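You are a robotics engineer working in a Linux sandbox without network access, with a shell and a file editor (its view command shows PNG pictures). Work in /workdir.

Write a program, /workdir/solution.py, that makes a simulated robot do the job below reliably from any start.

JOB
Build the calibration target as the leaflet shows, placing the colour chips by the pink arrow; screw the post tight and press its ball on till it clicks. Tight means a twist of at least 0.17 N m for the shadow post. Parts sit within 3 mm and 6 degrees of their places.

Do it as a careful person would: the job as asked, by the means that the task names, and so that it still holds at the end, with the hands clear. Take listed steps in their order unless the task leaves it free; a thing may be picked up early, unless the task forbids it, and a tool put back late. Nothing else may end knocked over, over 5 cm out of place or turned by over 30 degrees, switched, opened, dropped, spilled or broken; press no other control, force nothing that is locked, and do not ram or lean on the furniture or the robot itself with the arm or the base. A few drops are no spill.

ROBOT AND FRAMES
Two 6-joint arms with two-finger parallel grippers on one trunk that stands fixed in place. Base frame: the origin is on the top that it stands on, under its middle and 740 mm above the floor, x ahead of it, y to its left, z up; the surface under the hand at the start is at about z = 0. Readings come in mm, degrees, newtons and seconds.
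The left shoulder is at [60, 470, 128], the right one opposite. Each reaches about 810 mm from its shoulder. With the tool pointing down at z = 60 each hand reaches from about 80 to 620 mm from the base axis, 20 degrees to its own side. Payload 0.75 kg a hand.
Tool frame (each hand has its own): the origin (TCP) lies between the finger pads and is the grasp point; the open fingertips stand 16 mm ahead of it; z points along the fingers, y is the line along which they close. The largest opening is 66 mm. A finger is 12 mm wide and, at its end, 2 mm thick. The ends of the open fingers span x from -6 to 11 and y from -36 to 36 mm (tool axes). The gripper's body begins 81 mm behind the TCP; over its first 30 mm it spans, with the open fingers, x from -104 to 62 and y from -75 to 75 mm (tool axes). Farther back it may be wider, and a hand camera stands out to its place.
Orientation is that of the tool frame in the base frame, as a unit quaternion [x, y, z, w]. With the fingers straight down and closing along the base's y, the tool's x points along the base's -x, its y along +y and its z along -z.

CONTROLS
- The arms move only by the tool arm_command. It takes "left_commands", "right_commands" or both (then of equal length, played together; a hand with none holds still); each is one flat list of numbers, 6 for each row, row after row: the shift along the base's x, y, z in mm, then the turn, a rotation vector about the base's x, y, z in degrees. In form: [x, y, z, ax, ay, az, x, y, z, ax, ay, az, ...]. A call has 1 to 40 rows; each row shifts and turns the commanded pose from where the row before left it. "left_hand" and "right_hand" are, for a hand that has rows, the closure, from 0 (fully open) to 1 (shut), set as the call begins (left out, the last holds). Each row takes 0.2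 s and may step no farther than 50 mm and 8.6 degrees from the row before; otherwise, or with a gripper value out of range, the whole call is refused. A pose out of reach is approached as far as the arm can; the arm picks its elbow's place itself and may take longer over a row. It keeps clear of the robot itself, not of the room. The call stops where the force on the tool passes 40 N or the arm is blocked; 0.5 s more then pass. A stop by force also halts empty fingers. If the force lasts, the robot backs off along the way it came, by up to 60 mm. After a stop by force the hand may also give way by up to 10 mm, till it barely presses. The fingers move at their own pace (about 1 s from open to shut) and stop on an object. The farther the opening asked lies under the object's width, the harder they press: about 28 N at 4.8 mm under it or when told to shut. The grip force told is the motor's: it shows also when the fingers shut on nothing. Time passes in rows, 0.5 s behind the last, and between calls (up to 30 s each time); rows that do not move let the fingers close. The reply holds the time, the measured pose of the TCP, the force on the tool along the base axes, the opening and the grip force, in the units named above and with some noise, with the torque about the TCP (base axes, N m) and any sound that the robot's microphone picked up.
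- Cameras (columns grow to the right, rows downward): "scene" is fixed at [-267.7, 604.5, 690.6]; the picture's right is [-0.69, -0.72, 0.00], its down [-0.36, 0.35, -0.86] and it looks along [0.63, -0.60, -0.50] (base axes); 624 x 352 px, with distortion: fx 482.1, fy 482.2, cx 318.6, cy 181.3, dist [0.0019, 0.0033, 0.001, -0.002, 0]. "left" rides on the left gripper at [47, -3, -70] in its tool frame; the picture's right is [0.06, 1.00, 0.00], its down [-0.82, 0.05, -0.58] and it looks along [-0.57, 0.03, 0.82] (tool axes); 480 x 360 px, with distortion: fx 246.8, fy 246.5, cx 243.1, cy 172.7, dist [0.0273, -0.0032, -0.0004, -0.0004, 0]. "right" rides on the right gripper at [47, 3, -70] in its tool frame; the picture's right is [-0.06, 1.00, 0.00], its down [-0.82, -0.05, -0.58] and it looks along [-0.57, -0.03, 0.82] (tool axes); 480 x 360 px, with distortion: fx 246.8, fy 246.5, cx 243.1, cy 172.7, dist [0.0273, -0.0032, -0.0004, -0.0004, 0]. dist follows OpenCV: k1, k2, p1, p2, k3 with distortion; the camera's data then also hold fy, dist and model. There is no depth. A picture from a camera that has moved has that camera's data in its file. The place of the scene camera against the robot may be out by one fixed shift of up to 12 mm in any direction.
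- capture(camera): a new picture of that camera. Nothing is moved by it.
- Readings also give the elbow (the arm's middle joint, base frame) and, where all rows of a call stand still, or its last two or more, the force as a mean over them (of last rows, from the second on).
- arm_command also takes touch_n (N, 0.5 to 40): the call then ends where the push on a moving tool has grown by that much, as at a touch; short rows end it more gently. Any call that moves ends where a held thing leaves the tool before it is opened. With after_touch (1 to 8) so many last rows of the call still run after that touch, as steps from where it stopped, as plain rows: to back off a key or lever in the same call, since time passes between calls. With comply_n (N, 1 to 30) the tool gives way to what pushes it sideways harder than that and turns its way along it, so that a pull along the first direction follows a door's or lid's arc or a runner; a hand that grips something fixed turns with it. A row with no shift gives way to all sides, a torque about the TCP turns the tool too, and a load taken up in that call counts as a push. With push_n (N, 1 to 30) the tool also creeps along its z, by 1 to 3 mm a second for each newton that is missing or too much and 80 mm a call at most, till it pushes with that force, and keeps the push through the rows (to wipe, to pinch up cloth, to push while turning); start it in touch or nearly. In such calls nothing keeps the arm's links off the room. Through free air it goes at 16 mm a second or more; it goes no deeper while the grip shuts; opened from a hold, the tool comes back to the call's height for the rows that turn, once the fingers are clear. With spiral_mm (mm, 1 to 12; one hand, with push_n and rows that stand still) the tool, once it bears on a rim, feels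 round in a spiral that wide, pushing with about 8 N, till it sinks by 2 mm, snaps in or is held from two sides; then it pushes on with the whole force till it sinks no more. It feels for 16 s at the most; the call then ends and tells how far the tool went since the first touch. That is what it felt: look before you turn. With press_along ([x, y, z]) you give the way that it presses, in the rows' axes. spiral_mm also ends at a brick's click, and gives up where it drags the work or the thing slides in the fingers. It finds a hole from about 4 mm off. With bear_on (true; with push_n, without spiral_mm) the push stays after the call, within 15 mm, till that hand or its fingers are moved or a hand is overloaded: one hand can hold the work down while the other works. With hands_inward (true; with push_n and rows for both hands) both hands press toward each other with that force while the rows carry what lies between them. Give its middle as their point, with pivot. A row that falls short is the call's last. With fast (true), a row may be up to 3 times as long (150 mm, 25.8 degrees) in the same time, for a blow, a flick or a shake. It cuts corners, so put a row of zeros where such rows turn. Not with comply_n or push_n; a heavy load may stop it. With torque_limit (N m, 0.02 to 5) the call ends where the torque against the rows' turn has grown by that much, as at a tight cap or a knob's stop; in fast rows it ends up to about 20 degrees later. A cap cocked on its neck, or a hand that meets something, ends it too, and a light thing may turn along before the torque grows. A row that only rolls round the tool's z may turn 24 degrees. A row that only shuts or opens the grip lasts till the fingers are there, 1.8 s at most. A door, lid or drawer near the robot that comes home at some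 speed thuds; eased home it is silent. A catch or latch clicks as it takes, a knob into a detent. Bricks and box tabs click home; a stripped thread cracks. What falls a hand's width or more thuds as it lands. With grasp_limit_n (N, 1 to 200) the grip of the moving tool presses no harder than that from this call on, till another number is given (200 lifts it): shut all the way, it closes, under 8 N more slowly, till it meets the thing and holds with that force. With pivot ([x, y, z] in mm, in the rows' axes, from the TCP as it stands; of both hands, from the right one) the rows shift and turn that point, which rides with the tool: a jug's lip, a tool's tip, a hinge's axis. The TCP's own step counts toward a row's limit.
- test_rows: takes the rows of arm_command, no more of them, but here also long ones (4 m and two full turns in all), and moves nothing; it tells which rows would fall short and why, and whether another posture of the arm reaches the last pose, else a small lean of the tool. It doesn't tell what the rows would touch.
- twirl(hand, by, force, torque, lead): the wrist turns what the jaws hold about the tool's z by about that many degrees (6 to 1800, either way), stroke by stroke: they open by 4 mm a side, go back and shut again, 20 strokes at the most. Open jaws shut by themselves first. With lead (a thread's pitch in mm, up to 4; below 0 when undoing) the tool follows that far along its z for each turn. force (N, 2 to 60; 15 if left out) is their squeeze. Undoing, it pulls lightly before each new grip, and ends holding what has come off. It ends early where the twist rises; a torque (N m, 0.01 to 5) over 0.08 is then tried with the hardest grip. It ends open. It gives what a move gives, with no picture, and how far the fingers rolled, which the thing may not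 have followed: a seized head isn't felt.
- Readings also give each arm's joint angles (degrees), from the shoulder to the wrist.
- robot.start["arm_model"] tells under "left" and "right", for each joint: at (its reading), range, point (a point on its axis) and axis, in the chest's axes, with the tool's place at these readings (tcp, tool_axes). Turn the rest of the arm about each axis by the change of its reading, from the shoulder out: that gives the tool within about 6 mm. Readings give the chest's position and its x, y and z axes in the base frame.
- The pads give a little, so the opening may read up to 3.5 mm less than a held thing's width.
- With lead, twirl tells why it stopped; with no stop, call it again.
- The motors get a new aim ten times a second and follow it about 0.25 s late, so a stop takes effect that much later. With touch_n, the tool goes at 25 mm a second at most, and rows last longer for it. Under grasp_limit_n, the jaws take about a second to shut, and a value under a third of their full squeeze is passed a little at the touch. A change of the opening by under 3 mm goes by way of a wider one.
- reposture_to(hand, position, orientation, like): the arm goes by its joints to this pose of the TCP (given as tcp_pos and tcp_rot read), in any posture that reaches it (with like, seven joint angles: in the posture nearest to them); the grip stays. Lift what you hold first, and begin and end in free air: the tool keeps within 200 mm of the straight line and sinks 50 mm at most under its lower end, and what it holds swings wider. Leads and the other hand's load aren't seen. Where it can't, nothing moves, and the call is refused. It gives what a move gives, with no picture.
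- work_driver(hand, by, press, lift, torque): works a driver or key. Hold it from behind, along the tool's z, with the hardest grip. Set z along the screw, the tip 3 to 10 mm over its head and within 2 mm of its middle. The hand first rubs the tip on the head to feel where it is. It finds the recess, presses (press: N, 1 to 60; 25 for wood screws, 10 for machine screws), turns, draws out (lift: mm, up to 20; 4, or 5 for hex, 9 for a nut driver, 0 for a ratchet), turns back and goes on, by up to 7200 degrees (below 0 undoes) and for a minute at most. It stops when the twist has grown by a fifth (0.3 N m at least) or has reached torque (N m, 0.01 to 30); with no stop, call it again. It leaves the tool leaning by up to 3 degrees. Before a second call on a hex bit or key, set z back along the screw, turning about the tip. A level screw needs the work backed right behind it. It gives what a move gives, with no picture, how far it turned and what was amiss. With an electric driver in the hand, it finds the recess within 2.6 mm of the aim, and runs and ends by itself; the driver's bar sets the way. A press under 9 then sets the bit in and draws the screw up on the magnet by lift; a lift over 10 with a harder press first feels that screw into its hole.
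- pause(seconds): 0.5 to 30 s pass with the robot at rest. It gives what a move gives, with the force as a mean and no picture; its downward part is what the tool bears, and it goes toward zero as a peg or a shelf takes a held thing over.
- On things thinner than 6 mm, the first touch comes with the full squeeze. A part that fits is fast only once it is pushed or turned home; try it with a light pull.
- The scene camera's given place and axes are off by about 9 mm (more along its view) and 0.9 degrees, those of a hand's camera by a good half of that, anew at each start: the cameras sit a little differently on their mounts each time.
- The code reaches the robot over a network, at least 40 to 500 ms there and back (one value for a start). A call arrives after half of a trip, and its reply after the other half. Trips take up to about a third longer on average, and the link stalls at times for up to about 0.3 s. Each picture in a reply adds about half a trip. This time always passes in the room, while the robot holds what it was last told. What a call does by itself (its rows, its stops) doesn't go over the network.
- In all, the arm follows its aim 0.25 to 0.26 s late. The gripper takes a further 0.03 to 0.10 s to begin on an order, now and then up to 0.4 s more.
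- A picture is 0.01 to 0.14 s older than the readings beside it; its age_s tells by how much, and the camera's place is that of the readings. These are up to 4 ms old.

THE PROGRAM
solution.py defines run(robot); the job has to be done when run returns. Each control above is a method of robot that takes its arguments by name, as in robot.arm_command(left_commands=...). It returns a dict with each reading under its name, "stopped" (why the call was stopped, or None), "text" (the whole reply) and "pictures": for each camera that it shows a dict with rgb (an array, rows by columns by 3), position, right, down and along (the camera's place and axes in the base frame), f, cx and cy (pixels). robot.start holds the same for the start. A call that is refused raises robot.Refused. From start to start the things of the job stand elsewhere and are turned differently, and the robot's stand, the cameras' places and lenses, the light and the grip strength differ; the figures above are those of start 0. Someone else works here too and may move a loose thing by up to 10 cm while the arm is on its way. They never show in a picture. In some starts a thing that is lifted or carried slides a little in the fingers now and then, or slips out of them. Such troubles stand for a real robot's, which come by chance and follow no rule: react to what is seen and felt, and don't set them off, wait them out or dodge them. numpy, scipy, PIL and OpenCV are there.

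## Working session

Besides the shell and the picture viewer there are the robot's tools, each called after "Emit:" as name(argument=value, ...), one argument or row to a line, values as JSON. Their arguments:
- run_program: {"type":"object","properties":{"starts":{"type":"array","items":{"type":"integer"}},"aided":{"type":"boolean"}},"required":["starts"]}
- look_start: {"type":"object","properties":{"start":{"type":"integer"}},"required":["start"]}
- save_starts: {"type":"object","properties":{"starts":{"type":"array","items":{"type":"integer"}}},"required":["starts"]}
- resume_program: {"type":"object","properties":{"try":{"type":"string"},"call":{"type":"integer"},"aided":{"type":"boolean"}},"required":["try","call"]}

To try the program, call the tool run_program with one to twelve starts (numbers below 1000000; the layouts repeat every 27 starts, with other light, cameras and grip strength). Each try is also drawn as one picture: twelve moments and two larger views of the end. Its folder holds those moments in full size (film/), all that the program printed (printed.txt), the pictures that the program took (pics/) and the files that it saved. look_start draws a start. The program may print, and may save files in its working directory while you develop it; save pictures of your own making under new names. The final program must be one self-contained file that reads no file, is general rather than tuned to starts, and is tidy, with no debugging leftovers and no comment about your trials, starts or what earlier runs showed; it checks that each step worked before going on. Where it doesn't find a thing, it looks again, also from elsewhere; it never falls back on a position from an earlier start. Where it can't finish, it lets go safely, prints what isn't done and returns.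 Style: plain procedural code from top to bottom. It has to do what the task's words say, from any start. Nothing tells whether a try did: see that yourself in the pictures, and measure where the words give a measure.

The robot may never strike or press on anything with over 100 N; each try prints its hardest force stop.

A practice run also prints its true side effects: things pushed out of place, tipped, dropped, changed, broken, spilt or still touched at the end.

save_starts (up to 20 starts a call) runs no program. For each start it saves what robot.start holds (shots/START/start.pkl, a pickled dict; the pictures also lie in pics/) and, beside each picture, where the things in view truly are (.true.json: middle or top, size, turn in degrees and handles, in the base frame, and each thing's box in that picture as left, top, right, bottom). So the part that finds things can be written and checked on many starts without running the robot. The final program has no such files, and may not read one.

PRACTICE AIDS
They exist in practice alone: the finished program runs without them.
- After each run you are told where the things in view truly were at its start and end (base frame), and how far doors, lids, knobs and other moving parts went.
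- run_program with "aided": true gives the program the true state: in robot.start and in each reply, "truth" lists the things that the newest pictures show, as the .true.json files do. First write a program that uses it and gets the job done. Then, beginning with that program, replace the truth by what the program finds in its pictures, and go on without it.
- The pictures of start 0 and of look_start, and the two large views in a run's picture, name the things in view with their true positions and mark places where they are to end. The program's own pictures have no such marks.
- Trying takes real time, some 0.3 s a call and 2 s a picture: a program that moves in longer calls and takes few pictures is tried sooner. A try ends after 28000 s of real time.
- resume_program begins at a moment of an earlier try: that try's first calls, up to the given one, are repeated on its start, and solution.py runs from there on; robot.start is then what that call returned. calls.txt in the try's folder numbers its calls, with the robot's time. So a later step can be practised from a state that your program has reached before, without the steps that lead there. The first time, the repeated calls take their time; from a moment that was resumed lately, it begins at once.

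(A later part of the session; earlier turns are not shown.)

View /workdir/dev/m0.png

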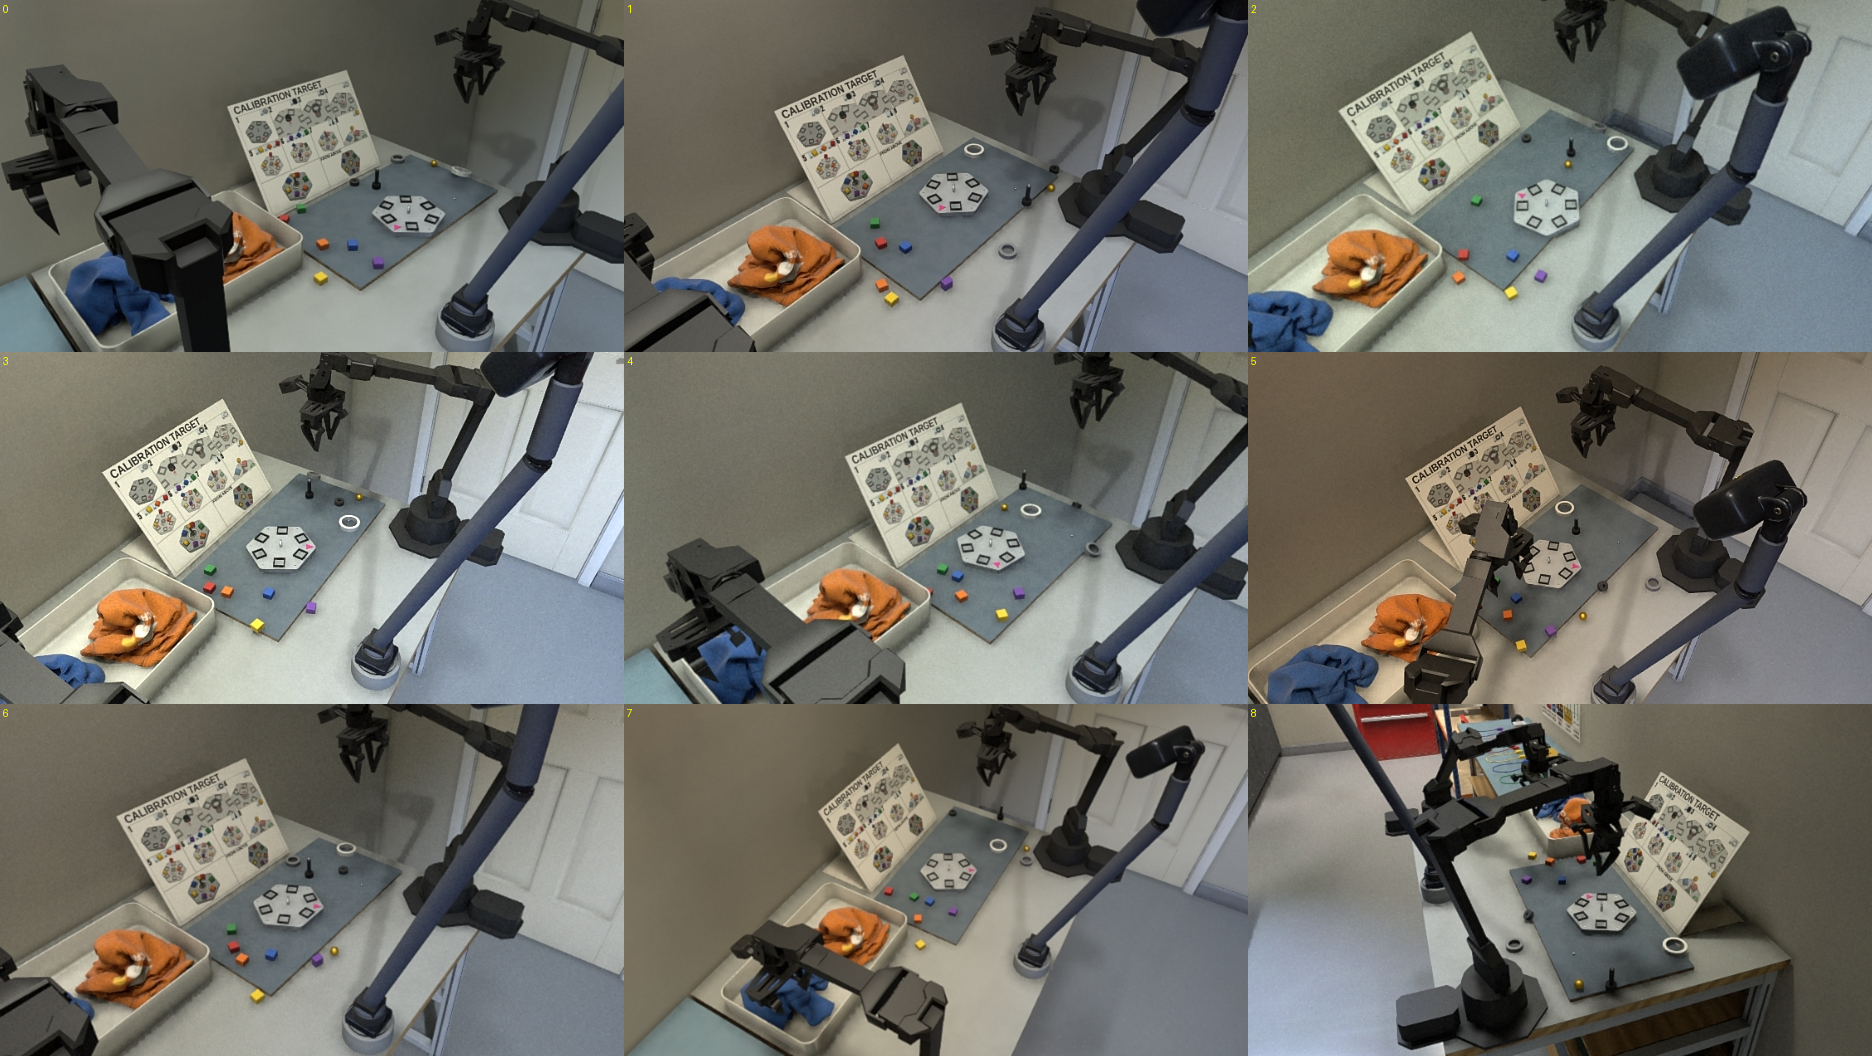

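View /workdir/dev/m1.png

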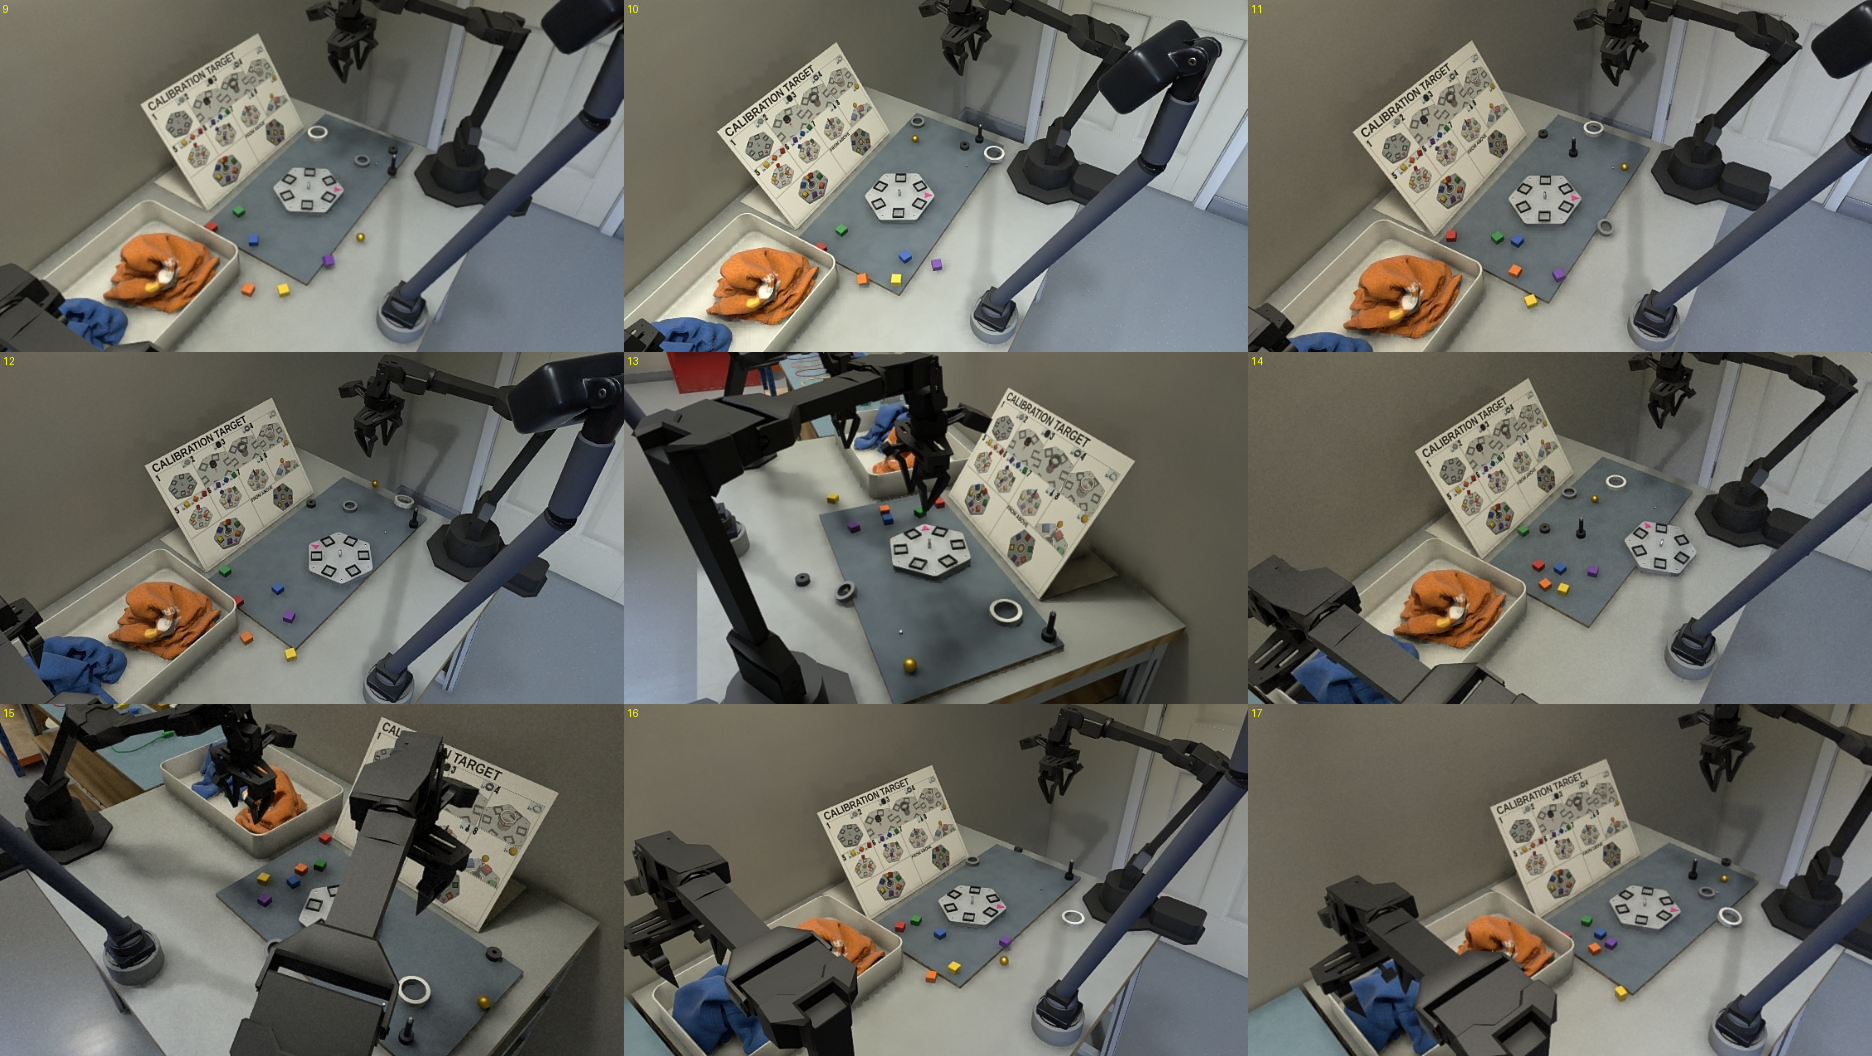

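View /workdir/dev/m2.png

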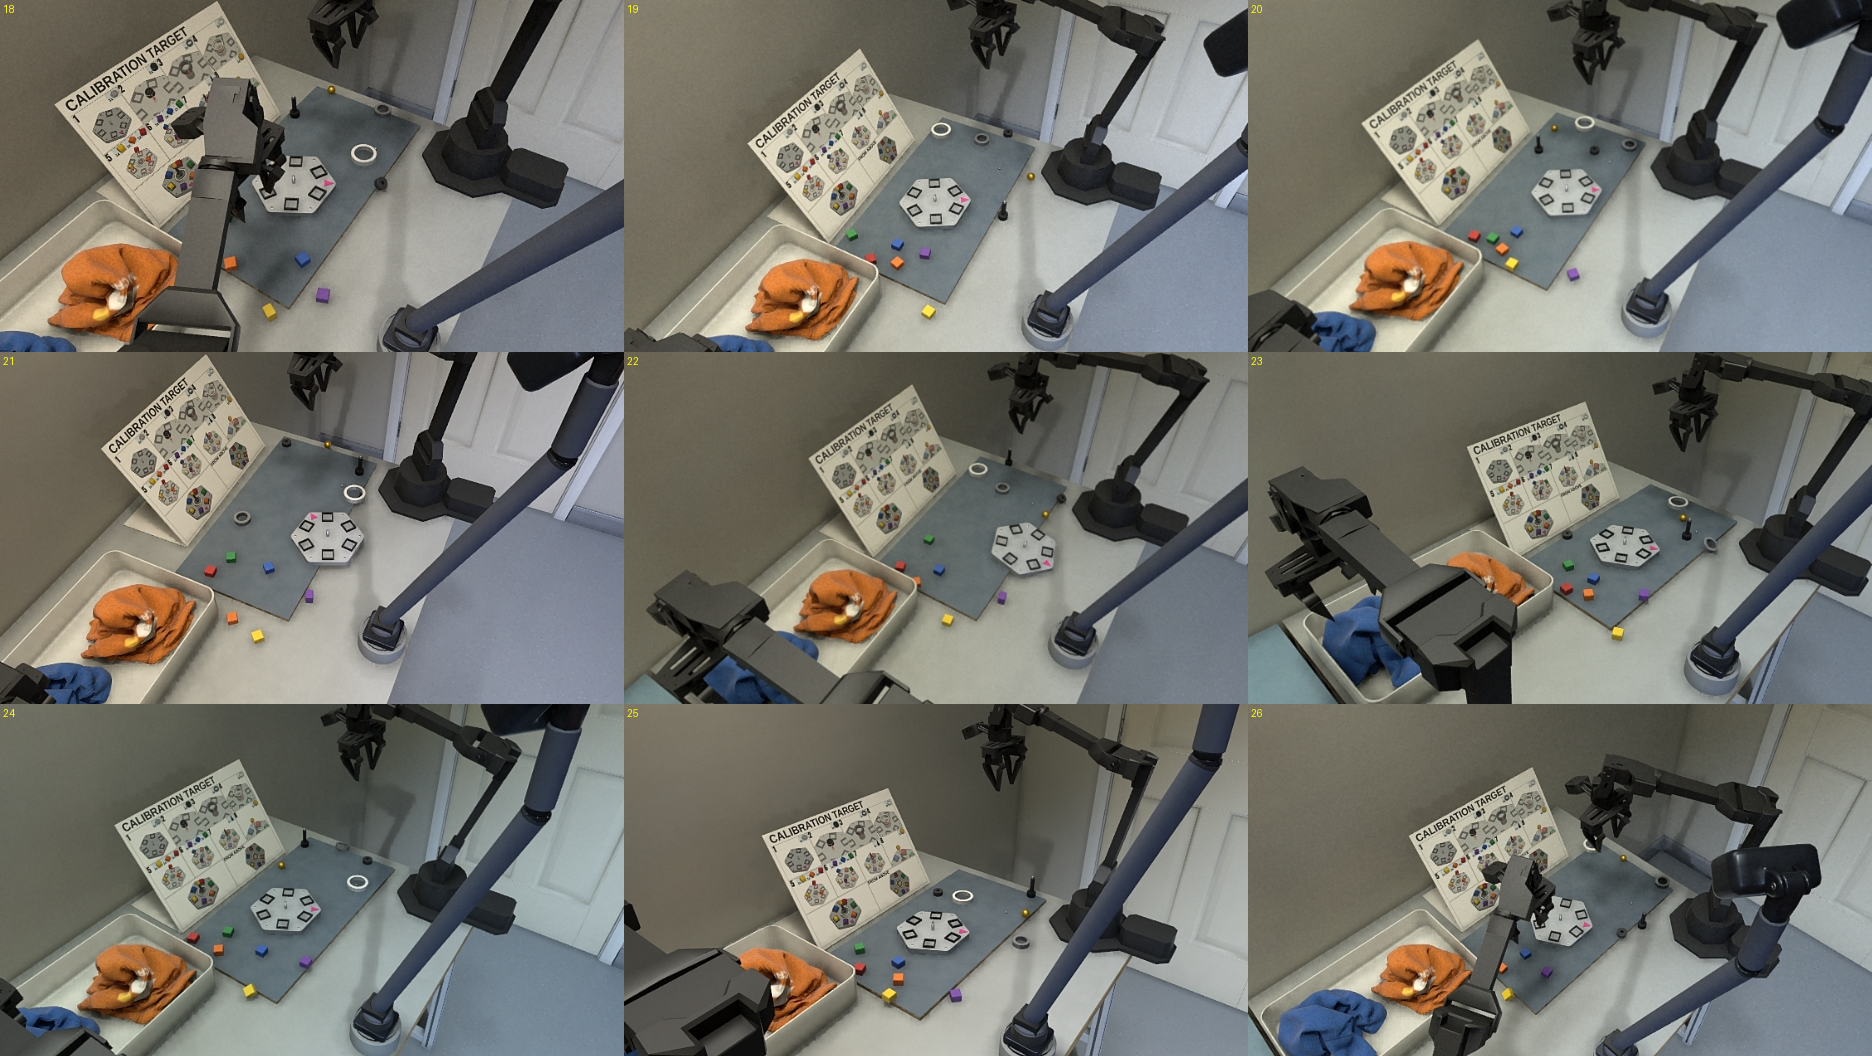

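```bash
cd /workdir; cat > dev/tab.py <<'E'
import json,glob,pickle,numpy as np
names=['target kit board','target plate','black target ring','grey target ring','white target ring','shadow post','post ball']+[c+' colour chip' for c in 'red orange yellow green blue purple'.split()]+['laundry basket']
alln=set()
for s in range(30):
    T={}
    for f in glob.glob(f'shots/{s}/pics/*.true.json'):
        for t in json.load(open(f))['things']: T[t['name']]=t; alln.add(t['name'])
    row=[]
    for n in names:
        if n in T:
            t=T[n]; c=t['centre']; row.append(f"{n.split()[0][:3] if n[:6]!='target' else n.split()[1][:3]}({c[0]:.0f},{c[1]:.0f},{c[2]:.0f}"+(f" y{t['yaw']:.0f}" if n[:6]=='target' else '')+(f" T{t['tilt']}" if t['tilt'] else '')+")")
        else: row.append(n[:3]+'-')
    print(s,' '.join(row))
print(alln)
for s in range(30):
    d=pickle.load(open(f'shots/{s}/start.pkl','rb'))
    print(s,d['left_tcp_pos'],d['right_tcp_pos'],d['right_tcp_rot'],d['arm_model']['right']['point'][1], np.round(d['pictures']['scene']['position']), d['pictures']['right']['f'],d['pictures']['right']['cx'],d['pictures']['right']['cy'])
E
python3 dev/tab.py
```

```text
0 kit(360,-232,8 y-90) pla(297,-223,30 y165) bla(504,-250,17) gre(508,-447,17) whi(331,-518,15 T18) sha(449,-279,42) pos(411,-497,20) red(497,12,19) ora(360,12,19) yel(288,87,9) gre(506,-52,19) blu(311,-35,19) pur(230,-29,19) lau(490,288,38)
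1 kit(360,-232,8 y-90) pla(371,-252,30 y164) bla(235,-533,7) gre(152,-186,7) whi(456,-446,17) sha(211,-353,42) pos(196,-451,10) red(382,-3,19) ora(296,76,9) yel(254,88,9) gre(443,-40,19) blu(330,-31,19) pur(193,-17,11 T90) lau(490,288,38)
2 kit(360,-232,8 y-90) pla(272,-187,30 y68) bla(478,-358,17) gre(338,-524,13 T18) whi(254,-490,17) sha(340,-385,42) pos(318,-341,20) red(339,37,19) ora(311,83,9) yel(191,44,9) gre(428,-100,19) blu(247,-28,19) pur(166,-28,9) lau(490,288,38)
3 kit(360,-232,8 y-90) pla(360,-187,30 y-90) bla(326,-439,17) gre(460,-518,14 T23) whi(256,-370,17) sha(418,-423,42) pos(285,-486,20) red(430,13,19) ora(385,2,19) yel(267,45,19) gre(467,-33,19) blu(299,-45,19) pur(195,-66,9) lau(490,288,38)
4 kit(360,-232,8 y-90) pla(392,-188,30 y-159) bla(328,-519,13 T34) gre(195,-366,12 T17) whi(408,-399,17) sha(501,-495,42) pos(474,-362,20) red(402,39,19) ora(336,-7,19) yel(232,-21,19) gre(430,-47,19) blu(386,-52,19) pur(243,-102,19) lau(490,288,38)
5 kit(360,-232,8 y-90) pla(360,-187,30 y-90) bla(204,-228,13 T36) gre(107,-327,7) whi(471,-383,17) sha(386,-335,42) pos(186,-122,10) red(411,36,19) ora(329,5,19) yel(243,45,19) gre(430,-47,19) blu(350,-47,19) pur(216,-32,19) lau(490,287,38)
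6 kit(360,-232,8 y-90) pla(360,-187,30 y-90) bla(341,-404,17) gre(483,-353,17) whi(395,-497,17) sha(406,-331,42) pos(178,-136,10) red(366,1,19) ora(322,18,19) yel(229,69,9) gre(413,-39,19) blu(280,-33,19) pur(190,-88,11 T90) lau(490,288,38)
7 kit(360,-232,8 y-90) pla(360,-187,30 y-90) bla(491,-464,17) gre(163,-372,7) whi(272,-381,17) sha(333,-540,32) pos(184,-425,10) red(481,-21,19) ora(347,29,19) yel(297,100,9) gre(401,-40,19) blu(350,-47,19) pur(270,-47,19) lau(490,287,38)
8 kit(360,-232,8 y-90) pla(384,-262,30 y157) bla(204,-200,14 T40) gre(142,-298,7) whi(497,-443,17) sha(304,-511,42) pos(240,-486,20) red(430,13,19) ora(336,35,19) yel(299,106,9) gre(471,-21,19) blu(337,-77,19) pur(242,-41,19) lau(490,287,38)
9 kit(357,-247,8 y-90) pla(357,-202,30 y-90) bla(248,-472,17) gre(298,-381,17) whi(468,-420,17) sha(211,-390,42) pos(173,-145,10) red(482,28,19) ora(305,112,9) yel(241,73,9) gre(460,-48,19) blu(374,5,19) pur(199,-42,15 T34) lau(490,288,38)
10 kit(360,-232,8 y-90) pla(360,-187,30 y-90) bla(305,-446,17) gre(478,-467,17) whi(216,-457,17) sha(281,-493,42) pos(444,-398,20) red(436,42,19) ora(302,58,14 T30) yel(232,24,19) gre(426,-26,19) blu(248,-38,19) pur(176,-61,9) lau(490,288,38)
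11 kit(354,-235,8 y-92) pla(355,-190,30 y-92) bla(486,-411,17) gre(188,-186,12 T16) whi(368,-500,17) sha(373,-380,42) pos(226,-392,20) red(492,10,19) ora(310,23,19) yel(247,66,9) gre(395,-36,19) blu(350,-49,19) pur(222,-13,19) lau(490,288,38)
12 kit(360,-232,8 y-90) pla(297,-222,30 y71) bla(497,-342,17) gre(402,-402,17) whi(297,-525,13 T14) sha(222,-456,42) pos(412,-544,10 T146) red(396,43,19) ora(312,95,9) yel(208,64,9) gre(490,-4,19) blu(350,-47,19) pur(273,-3,19) lau(490,287,38)
13 kit(360,-232,8 y-90) pla(394,-194,30 y136) bla(135,-171,7) gre(203,-247,14 T22) whi(452,-413,17) sha(493,-488,42) pos(254,-458,20) red(488,-25,19) ora(355,-7,19) yel(257,110,9) gre(430,-47,19) blu(350,-47,19) pur(270,-47,19) lau(490,288,38)
14 kit(356,-233,8 y-91) pla(180,-245,26 y24 T5) bla(460,-144,17) gre(486,-300,17) whi(399,-413,17) sha(372,-178,42) pos(412,-314,20) red(397,-27,19) ora(350,13,19) yel(308,1,19) gre(500,-104,19) blu(349,-47,19) pur(279,-83,19) lau(490,287,38)
15 kit(360,-232,8 y-90) pla(360,-187,30 y-90) bla(498,-453,17) gre(205,-162,15 T24) whi(322,-401,17) sha(245,-448,42) pos(392,-499,20) red(505,15,19) ora(389,-29,19) yel(309,4,19) gre(430,-47,19) blu(350,-47,19) pur(270,-47,19) lau(490,288,38)
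16 kit(360,-232,8 y-90) pla(360,-187,30 y-90) bla(434,-523,12 T25) gre(497,-367,17) whi(137,-326,7) sha(234,-483,42) pos(182,-79,10) red(443,-3,19) ora(277,67,9) yel(249,21,19) gre(430,-47,19) blu(350,-47,19) pur(212,-127,19) lau(490,287,38)
17 kit(360,-232,8 y-90) pla(360,-187,30 y-90) bla(327,-540,7) gre(281,-354,17) whi(189,-312,12 T12) sha(352,-398,42) pos(280,-442,20) red(426,33,19) ora(350,13,19) yel(226,68,11 T90) gre(430,-47,19) blu(375,-35,19) pur(335,-27,19) lau(490,287,38)
18 kit(355,-233,8 y-90) pla(355,-188,30 y-90) bla(199,-292,14 T39) gre(305,-507,17) whi(272,-347,17) sha(486,-384,42) pos(455,-508,20) red(425,34,19) ora(347,36,19) yel(230,73,11 T90) gre(426,-49,19) blu(237,-44,19) pur(168,-5,9) lau(490,287,38)
19 kit(360,-232,8 y-90) pla(360,-187,30 y-90) bla(303,-536,7) gre(356,-464,17) whi(480,-447,17) sha(194,-236,32) pos(179,-394,10) red(410,32,19) ora(350,13,19) yel(231,83,9) gre(490,-7,19) blu(377,-32,19) pur(307,-40,19) lau(490,288,38)
20 kit(360,-232,8 y-90) pla(309,-217,30 y-88) bla(322,-402,17) gre(245,-469,17) whi(402,-495,17) sha(461,-328,42) pos(469,-430,20) red(430,13,19) ora(350,13,19) yel(308,36,19) gre(388,-3,19) blu(350,-47,19) pur(178,-13,9) lau(490,287,38)
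21 kit(350,-243,8 y-90) pla(214,-204,30 y24) bla(474,-490,17) gre(439,-174,17) whi(211,-375,17) sha(232,-464,42) pos(363,-540,10) red(421,2,19) ora(314,84,9) yel(242,100,9) gre(398,-53,19) blu(302,-63,19) pur(184,-35,11 T90) lau(490,287,38)
22 kit(360,-232,8 y-90) pla(209,-203,28 y-132 T6) bla(202,-447,13 T32) gre(369,-393,17) whi(475,-434,17) sha(416,-532,32) pos(213,-352,20) red(447,18,19) ora(385,39,19) yel(265,85,9) gre(438,-99,19) blu(358,-24,19) pur(187,-36,11 T90) lau(490,287,38)
23 kit(360,-232,8 y-90) pla(360,-187,30 y-90) bla(503,-124,17) gre(207,-351,16 T28) whi(379,-466,17) sha(271,-342,42) pos(323,-405,20) red(356,33,19) ora(307,12,19) yel(190,50,9) gre(411,-31,19) blu(334,-37,19) pur(216,-75,19) lau(490,288,38)
24 kit(360,-232,8 y-90) pla(360,-187,30 y-90) bla(292,-494,17) gre(392,-518,14 T23) whi(263,-386,17) sha(493,-463,42) pos(484,-333,20) red(486,15,19) ora(408,11,19) yel(273,60,14 T28) gre(430,-47,19) blu(323,-43,19) pur(217,-71,19) lau(490,287,38)
25 kit(360,-232,8 y-90) pla(360,-187,30 y-90) bla(469,-351,17) gre(174,-297,7) whi(397,-370,17) sha(254,-502,42) pos(217,-399,20) red(403,22,19) ora(312,-4,19) yel(294,45,19) gre(457,-31,19) blu(350,-47,19) pur(191,-46,9) lau(490,288,38)
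26 kit(360,-232,8 y-90) pla(360,-187,30 y-90) bla(214,-277,17) gre(249,-506,17) whi(507,-479,17) sha(196,-345,32) pos(396,-501,20) red(433,-31,19) ora(360,26,19) yel(294,62,13 T35) gre(507,-75,19) blu(350,-47,19) pur(270,-47,19) lau(490,288,38)
27 kit(360,-232,8 y-90) pla(297,-223,30 y165) bla(504,-250,17) gre(508,-447,17) whi(331,-518,15 T18) sha(449,-279,42) pos(411,-497,20) red(497,12,19) ora(360,12,19) yel(288,87,9) gre(506,-52,19) blu(311,-35,19) pur(230,-29,19) lau(490,288,38)
28 kit(360,-232,8 y-90) pla(371,-252,30 y164) bla(235,-533,7) gre(152,-186,7) whi(456,-446,17) sha(211,-353,42) pos(196,-451,10) red(382,-3,19) ora(296,76,9) yel(254,88,9) gre(443,-40,19) blu(330,-31,19) pur(193,-17,11 T90) lau(490,287,38)
29 kit(360,-232,8 y-90) pla(272,-187,30 y68) bla(478,-358,17) gre(338,-524,13 T18) whi(254,-490,17) sha(340,-385,42) pos(318,-341,20) red(339,37,19) ora(311,83,9) yel(191,44,9) gre(428,-100,19) blu(247,-28,19) pur(166,-28,9) lau(490,288,38)
{'leaflet', 'green colour chip', 'shadow post', 'orange colour chip', 'orange t-shirt', 'yellow colour chip', 'post ball', 'blue colour chip', 'blue t-shirt', 'target kit board', 'laundry basket', 'target plate', 'white target ring', 'black target ring', 'purple colour chip', 'red colour chip', 'grey target ring'}
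0 [396.2, 468.5, 296.1] [264.9, -392.3, 303.8] [0.0, 1.0, -0.004, -0.008] [60.0, -470.0, 0.0] [-268.  604.  691.] 246.8 243.1 172.7
1 [395.7, 471.7, 264.0] [257.1, -382.6, 271.6] [-0.001, 1.0, -0.003, -0.008] [60.0, -470.0, 0.0] [-250.  496.  820.] 246.8 243.1 172.7
2 [394.1, 470.1, 202.4] [341.6, -422.5, 322.1] [0.0, 1.0, -0.003, -0.008] [60.0, -470.0, 0.0] [-218.  398.  948.] 246.8 243.1 172.7
3 [396.2, 471.2, 270.5] [329.1, -343.9, 276.9] [-0.003, 1.0, -0.004, -0.008] [60.0, -470.0, 0.0] [-181.  551.  900.] 246.8 243.1 172.7
4 [394.5, 469.7, 201.9] [276.8, -378.7, 348.7] [0.0, 1.0, -0.003, -0.007] [60.0, -470.0, 0.0] [-162.  601.  816.] 246.8 243.1 172.7
5 [287.2, 17.9, 220.8] [395.9, -407.2, 281.6] [0.001, 1.0, -0.003, -0.01] [60.0, -470.0, 0.0] [-226.  428. 1062.] 246.8 243.1 172.7
6 [394.6, 468.9, 202.0] [267.2, -363.8, 348.8] [0.0, 1.0, -0.003, -0.007] [60.0, -470.0, 0.0] [-278.  521.  815.] 246.8 243.1 172.7
7 [395.0, 468.7, 202.2] [288.3, -303.6, 343.1] [-0.002, 1.0, -0.005, -0.007] [60.0, -470.0, 0.0] [-129.  781. 1120.] 246.8 243.1 172.7
8 [287.9, 0.2, 223.8] [320.4, -372.5, 249.1] [-0.001, 1.0, -0.004, -0.008] [60.0, -470.0, 0.0] [  -26. -1202.   771.] 246.8 243.1 172.7
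9 [394.3, 471.0, 202.1] [322.8, -331.9, 317.2] [-0.001, 1.0, -0.004, -0.008] [60.0, -470.0, 0.0] [-133.  546.  894.] 246.8 243.1 172.7
10 [394.5, 471.7, 202.2] [283.9, -389.7, 337.1] [-0.001, 1.0, -0.004, -0.007] [60.0, -470.0, 0.0] [-142.  466.  990.] 246.8 243.1 172.7
11 [395.9, 469.8, 275.7] [273.1, -417.5, 283.4] [0.0, 1.0, -0.002, -0.009] [60.0, -470.0, 0.0] [-60. 518. 930.] 246.8 243.1 172.7
12 [396.0, 469.8, 256.4] [323.5, -393.5, 263.7] [0.0, 1.0, -0.003, -0.009] [60.0, -470.0, 0.0] [-215.  455.  920.] 246.8 243.1 172.7
13 [287.3, 5.0, 221.9] [336.8, -294.1, 225.5] [-0.003, 1.0, -0.005, -0.008] [60.0, -470.0, 0.0] [ 104. -902.  601.] 246.8 243.1 172.7
14 [395.6, 470.2, 249.5] [287.8, -432.9, 256.9] [-0.001, 1.0, -0.001, -0.007] [60.0, -470.0, 0.0] [-85. 592. 886.] 246.8 243.1 172.7
15 [287.5, 9.2, 221.0] [262.4, -375.7, 287.2] [-0.001, 1.0, -0.003, -0.009] [60.0, -470.0, 0.0] [-144. -646.  756.] 246.8 243.1 172.7
16 [396.0, 468.4, 265.0] [292.5, -441.9, 271.6] [0.0, 1.0, -0.002, -0.007] [60.0, -470.0, 0.0] [-242.  629.  801.] 246.8 243.1 172.7
17 [394.4, 469.5, 202.1] [281.0, -310.8, 351.6] [-0.001, 1.0, -0.005, -0.007] [60.0, -470.0, 0.0] [-170.  612.  794.] 246.8 243.1 172.7
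18 [287.4, 6.6, 220.6] [297.4, -294.7, 311.6] [-0.002, 1.0, -0.005, -0.008] [60.0, -470.0, 0.0] [-46. 313. 782.] 246.8 243.1 172.7
19 [394.3, 469.1, 202.0] [317.4, -409.6, 331.6] [0.0, 1.0, -0.002, -0.008] [60.0, -470.0, 0.0] [-36. 503. 934.] 246.8 243.1 172.7
20 [394.7, 469.4, 202.4] [285.0, -306.8, 340.6] [-0.001, 1.0, -0.005, -0.006] [60.0, -470.0, 0.0] [-104.  536.  936.] 246.8 243.1 172.7
21 [394.8, 470.0, 202.2] [289.0, -302.9, 342.1] [-0.002, 1.0, -0.005, -0.008] [60.0, -470.0, 0.0] [-83. 501. 944.] 246.8 243.1 172.7
22 [395.6, 471.0, 247.3] [325.4, -401.6, 254.5] [-0.001, 1.0, -0.003, -0.009] [60.0, -470.0, 0.0] [-50. 585. 894.] 246.8 243.1 172.7
23 [395.6, 471.4, 260.9] [319.6, -365.0, 266.9] [-0.002, 1.0, -0.003, -0.008] [60.0, -470.0, 0.0] [-201.  622.  768.] 246.8 243.1 172.7
24 [394.5, 471.7, 202.4] [306.5, -458.2, 313.0] [-0.001, 1.0, 0.0, -0.007] [60.0, -470.0, 0.0] [-212.  533.  849.] 246.8 243.1 172.7
25 [394.8, 469.2, 202.1] [340.0, -455.6, 337.1] [0.0, 1.0, -0.002, -0.008] [60.0, -470.0, 0.0] [-249.  593.  714.] 246.8 243.1 172.7
26 [288.1, -3.7, 221.1] [303.6, -288.2, 295.9] [-0.002, 1.0, -0.005, -0.007] [60.0, -470.0, 0.0] [-233.  398. 1078.] 246.8 243.1 172.7
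27 [396.0, 468.6, 289.6] [328.4, -472.5, 297.3] [-0.001, 1.0, 0.0, -0.009] [60.0, -470.0, 0.0] [-187.  420.  921.] 246.8 243.1 172.7
28 [287.9, -3.1, 222.8] [290.8, -436.3, 298.7] [-0.001, 1.0, -0.002, -0.008] [60.0, -470.0, 0.0] [-161.  297.  682.] 246.8 243.1 172.7
29 [288.4, -2.8, 222.1] [360.2, -418.6, 310.1] [-0.001, 1.0, -0.003, -0.01] [60.0, -470.0, 0.0] [-186.  366.  584.] 246.8 243.1 172.7
```

Emit:
look_start(
  start=13,
)

```text
t: 0.0
left_tcp_pos: [287.3, 5.0, 221.9]
left_tcp_rot: [0.004, 1.0, 0.011, -0.006]
left_force: [-0.8, 2.5, -0.4]
left_ft_torque: [-0.03, -0.03, 0.01]
left_finger_gap: 65.9
left_grip_force: 0.0
left_joint angles: [63.9, 41.2, 0.0, 28.0, 0.1, 112.2, 63.4]
left_elbow: [165.9, 251.8, 314.8]
right_tcp_pos: [336.8, -294.1, 225.5]
right_tcp_rot: [-0.003, 1.0, -0.005, -0.008]
right_force: [0.1, 0.3, 0.2]
right_ft_torque: [0.0, 0.0, 0.01]
right_finger_gap: 65.9
right_grip_force: 0.1
right_joint angles: [32.4, -5.3, 0.0, 96.7, 0.0, 89.7, 32.1]
right_elbow: [87.0, -452.8, 432.1]
chest position: [-0.0, 0.1, 128.0]
chest axes: [[1.0, 0.0004, 0.0], [-0.0004, 1.0, 0.0], [0.0, 0.0, 1.0]]
pictures: runs/003_start13/pics/000_scene.png, runs/003_start13/pics/000_right.png, runs/003_start13/pics/000_left.png
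```

```bash
cd /workdir; python3 - <<'E'
import pickle,json,glob,numpy as np,cv2
from PIL import Image
for s in range(30):
    for f in glob.glob(f'shots/{s}/pics/*.true.json'):
        for t in json.load(open(f))['things']:
            if t['name']=='leaflet': print(s,f,t)
d=pickle.load(open('shots/13/start.pkl','rb'))
a=d['pictures']['right']['rgb']; b=d['pictures']['scene']['rgb']
Image.fromarray(cv2.resize(a,None,fx=3,fy=3,interpolation=cv2.INTER_CUBIC)).save('dev/a.png')
d=pickle.load(open('shots/18/start.pkl','rb'))
b=d['pictures']['right']['rgb']
Image.fromarray(cv2.resize(b,None,fx=3,fy=3,interpolation=cv2.INTER_CUBIC)).save('dev/b.png')
E
```

```text
5 shots/5/pics/000_scene.true.json {'name': 'leaflet', 'centre': [629.0, -225.0, 133.0], 'size': [420.0, 193.0, 265.0], 'yaw': -89.0, 'tilt': 0, 'foot_top_z': [0.0, 265.0], 'box': [157, 54, 312, 221]}
5 shots/5/pics/000_right.true.json {'name': 'leaflet', 'centre': [629.0, -225.0, 133.0], 'size': [420.0, 193.0, 265.0], 'yaw': -89.0, 'tilt': 0, 'foot_top_z': [0.0, 265.0], 'box': [213, 126, 502, 365]}
5 shots/5/pics/000_left.true.json {'name': 'leaflet', 'centre': [629.0, -225.0, 133.0], 'size': [420.0, 193.0, 265.0], 'yaw': -89.0, 'tilt': 0, 'foot_top_z': [0.0, 265.0], 'box': [-16, 228, 211, 366]}
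8 shots/8/pics/000_scene.true.json {'name': 'leaflet', 'centre': [630.0, -188.0, 133.0], 'size': [420.0, 193.0, 265.0], 'yaw': -90.0, 'tilt': 0, 'foot_top_z': [0.0, 265.0], 'box': [367, 68, 502, 234]}
8 shots/8/pics/000_right.true.json {'name': 'leaflet', 'centre': [630.0, -188.0, 133.0], 'size': [420.0, 193.0, 265.0], 'yaw': -90.0, 'tilt': 0, 'foot_top_z': [0.0, 265.0], 'box': [238, 195, 502, 365]}
8 shots/8/pics/000_left.true.json {'name': 'leaflet', 'centre': [630.0, -188.0, 133.0], 'size': [420.0, 193.0, 265.0], 'yaw': -90.0, 'tilt': 0, 'foot_top_z': [0.0, 265.0], 'box': [-16, 219, 260, 366]}
13 shots/13/pics/000_scene.true.json {'name': 'leaflet', 'centre': [630.0, -188.0, 133.0], 'size': [420.0, 193.0, 265.0], 'yaw': -90.0, 'tilt': 0, 'foot_top_z': [0.0, 265.0], 'box': [324, 35, 512, 249]}
13 shots/13/pics/000_right.true.json {'name': 'leaflet', 'centre': [630.0, -188.0, 133.0], 'size': [420.0, 193.0, 265.0], 'yaw': -90.0, 'tilt': 0, 'foot_top_z': [0.0, 265.0], 'box': [174, 181, 502, 365]}
13 shots/13/pics/000_left.true.json {'name': 'leaflet', 'centre': [630.0, -188.0, 133.0], 'size': [420.0, 193.0, 265.0], 'yaw': -90.0, 'tilt': 0, 'foot_top_z': [0.0, 265.0], 'box': [-16, 212, 252, 366]}
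15 shots/15/pics/000_scene.true.json {'name': 'leaflet', 'centre': [630.0, -188.0, 133.0], 'size': [420.0, 193.0, 265.0], 'yaw': -90.0, 'tilt': 0, 'foot_top_z': [0.0, 265.0], 'box': [332, 13, 559, 229]}
15 shots/15/pics/000_right.true.json {'name': 'leaflet', 'centre': [630.0, -188.0, 133.0], 'size': [420.0, 193.0, 265.0], 'yaw': -90.0, 'tilt': 0, 'foot_top_z': [0.0, 265.0], 'box': [247, 201, 502, 365]}
15 shots/15/pics/000_left.true.json {'name': 'leaflet', 'centre': [630.0, -188.0, 133.0], 'size': [420.0, 193.0, 265.0], 'yaw': -90.0, 'tilt': 0, 'foot_top_z': [0.0, 265.0], 'box': [-16, 214, 242, 366]}
18 shots/18/pics/000_scene.true.json {'name': 'leaflet', 'centre': [623.0, -166.0, 133.0], 'size': [420.0, 193.0, 265.0], 'yaw': -91.0, 'tilt': 0, 'foot_top_z': [0.0, 265.0], 'box': [54, 1, 280, 229]}
18 shots/18/pics/000_right.true.json {'name': 'leaflet', 'centre': [623.0, -166.0, 133.0], 'size': [420.0, 193.0, 265.0], 'yaw': -91.0, 'tilt': 0, 'foot_top_z': [0.0, 265.0], 'box': [205, 169, 502, 365]}
18 shots/18/pics/000_left.true.json {'name': 'leaflet', 'centre': [623.0, -166.0, 133.0], 'size': [420.0, 193.0, 265.0], 'yaw': -91.0, 'tilt': 0, 'foot_top_z': [0.0, 265.0], 'box': [-16, 214, 256, 366]}
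26 shots/26/pics/000_scene.true.json {'name': 'leaflet', 'centre': [630.0, -188.0, 133.0], 'size': [420.0, 193.0, 265.0], 'yaw': -90.0, 'tilt': 0, 'foot_top_z': [0.0, 265.0], 'box': [161, 63, 320, 229]}
26 shots/26/pics/000_right.true.json {'name': 'leaflet', 'centre': [630.0, -188.0, 133.0], 'size': [420.0, 193.0, 265.0], 'yaw': -90.0, 'tilt': 0, 'foot_top_z': [0.0, 265.0], 'box': [161, 188, 439, 364]}
26 shots/26/pics/000_left.true.json {'name': 'leaflet', 'centre': [630.0, -188.0, 133.0], 'size': [420.0, 193.0, 265.0], 'yaw': -90.0, 'tilt': 0, 'foot_top_z': [0.0, 265.0], 'box': [-16, 209, 256, 366]}
28 shots/28/pics/000_scene.true.json {'name': 'leaflet', 'centre': [630.0, -188.0, 133.0], 'size': [420.0, 193.0, 265.0], 'yaw': -90.0, 'tilt': 0, 'foot_top_z': [0.0, 265.0], 'box': [107, 23, 315, 215]}
28 shots/28/pics/000_right.true.json {'name': 'leaflet', 'centre': [630.0, -188.0, 133.0], 'size': [420.0, 193.0, 265.0], 'yaw': -90.0, 'tilt': 0, 'foot_top_z': [0.0, 265.0], 'box': [287, 179, 502, 365]}
28 shots/28/pics/000_left.true.json {'name': 'leaflet', 'centre': [630.0, -188.0, 133.0], 'size': [420.0, 193.0, 265.0], 'yaw': -90.0, 'tilt': 0, 'foot_top_z': [0.0, 265.0], 'box': [-16, 219, 262, 366]}
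29 shots/29/pics/000_scene.true.json {'name': 'leaflet', 'centre': [630.0, -188.0, 133.0], 'size': [420.0, 193.0, 265.0], 'yaw': -90.0, 'tilt': 0, 'foot_top_z': [0.0, 265.0], 'box': [59, 33, 285, 221]}
29 shots/29/pics/000_right.true.json {'name': 'leaflet', 'centre': [630.0, -188.0, 133.0], 'size': [420.0, 193.0, 265.0], 'yaw': -90.0, 'tilt': 0, 'foot_top_z': [0.0, 265.0], 'box': [258, 120, 502, 365]}
29 shots/29/pics/000_left.true.json {'name': 'leaflet', 'centre': [630.0, -188.0, 133.0], 'size': [420.0, 193.0, 265.0], 'yaw': -90.0, 'tilt': 0, 'foot_top_z': [0.0, 265.0], 'box': [-16, 204, 244, 366]}
```

View /workdir/dev/a.png

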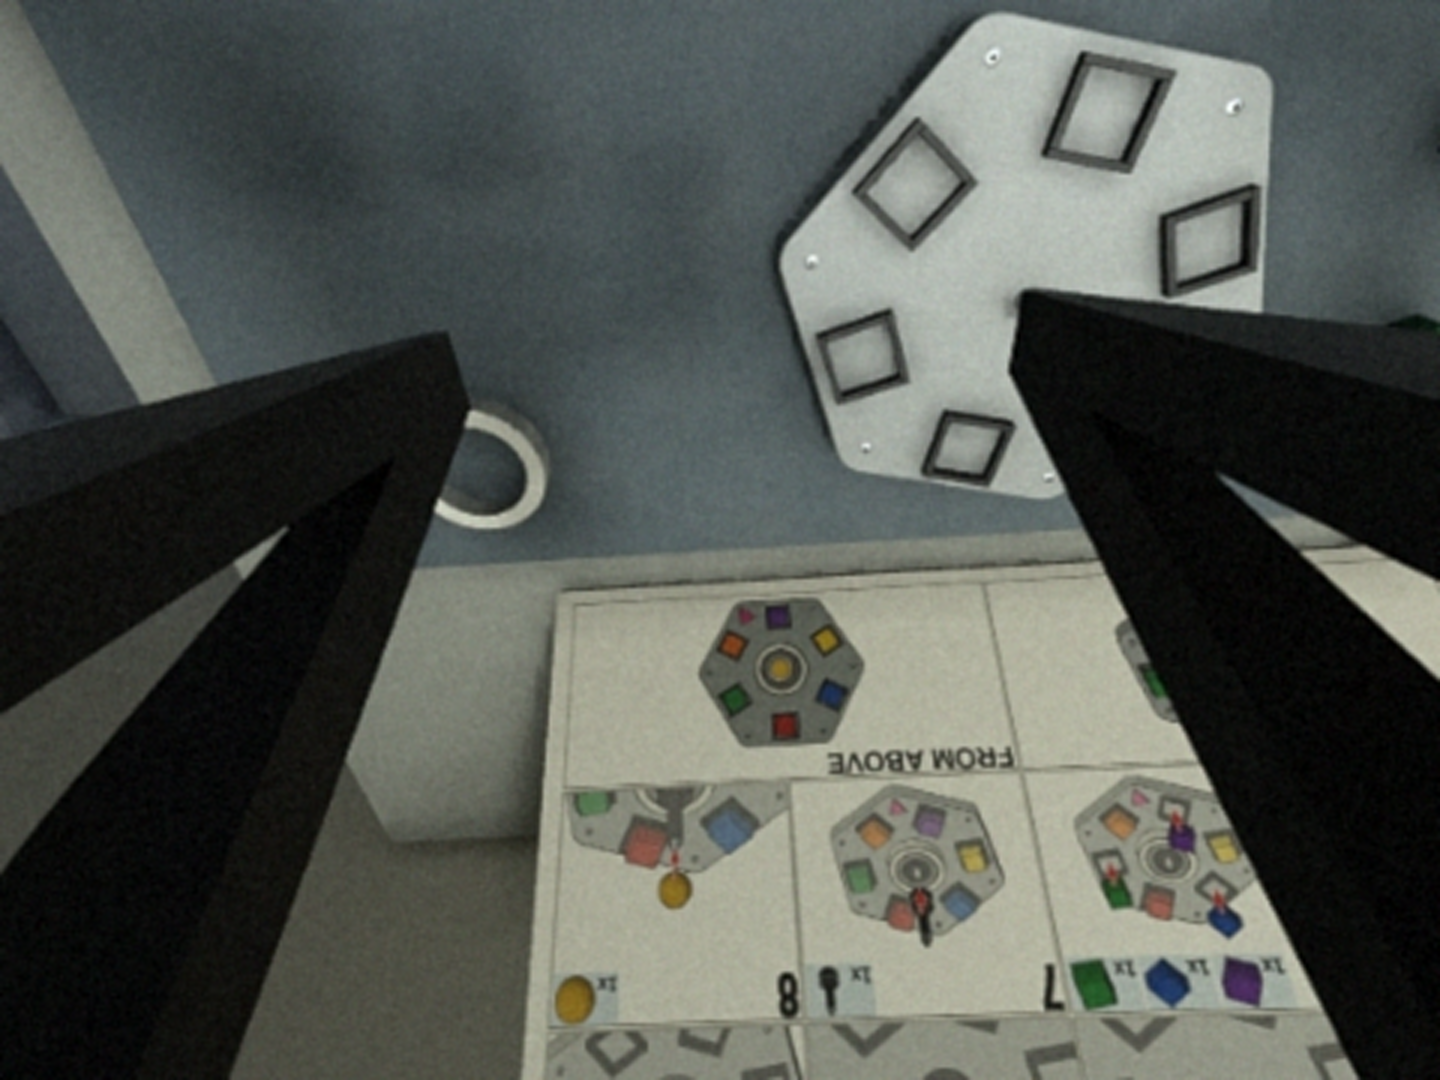

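```bash
cd /workdir; python3 - <<'E'
import pickle,json,glob,numpy as np,cv2
from PIL import Image, ImageDraw
ims=[]
for s in range(30):
    d=pickle.load(open(f'shots/{s}/start.pkl','rb'))
    a=d['pictures']['right']['rgb'][::-1,::-1]
    a=cv2.resize(a[0:200,0:300],None,fx=1.25,fy=1.25,interpolation=cv2.INTER_CUBIC).copy()
    cv2.putText(a,str(s),(3,15),0,0.5,(255,255,0))
    ims.append(a)
M=np.vstack([np.hstack(ims[i*5:i*5+5]) for i in range(6)])
Image.fromarray(M).save('dev/a.png')
E
```

```text
(no output)
```

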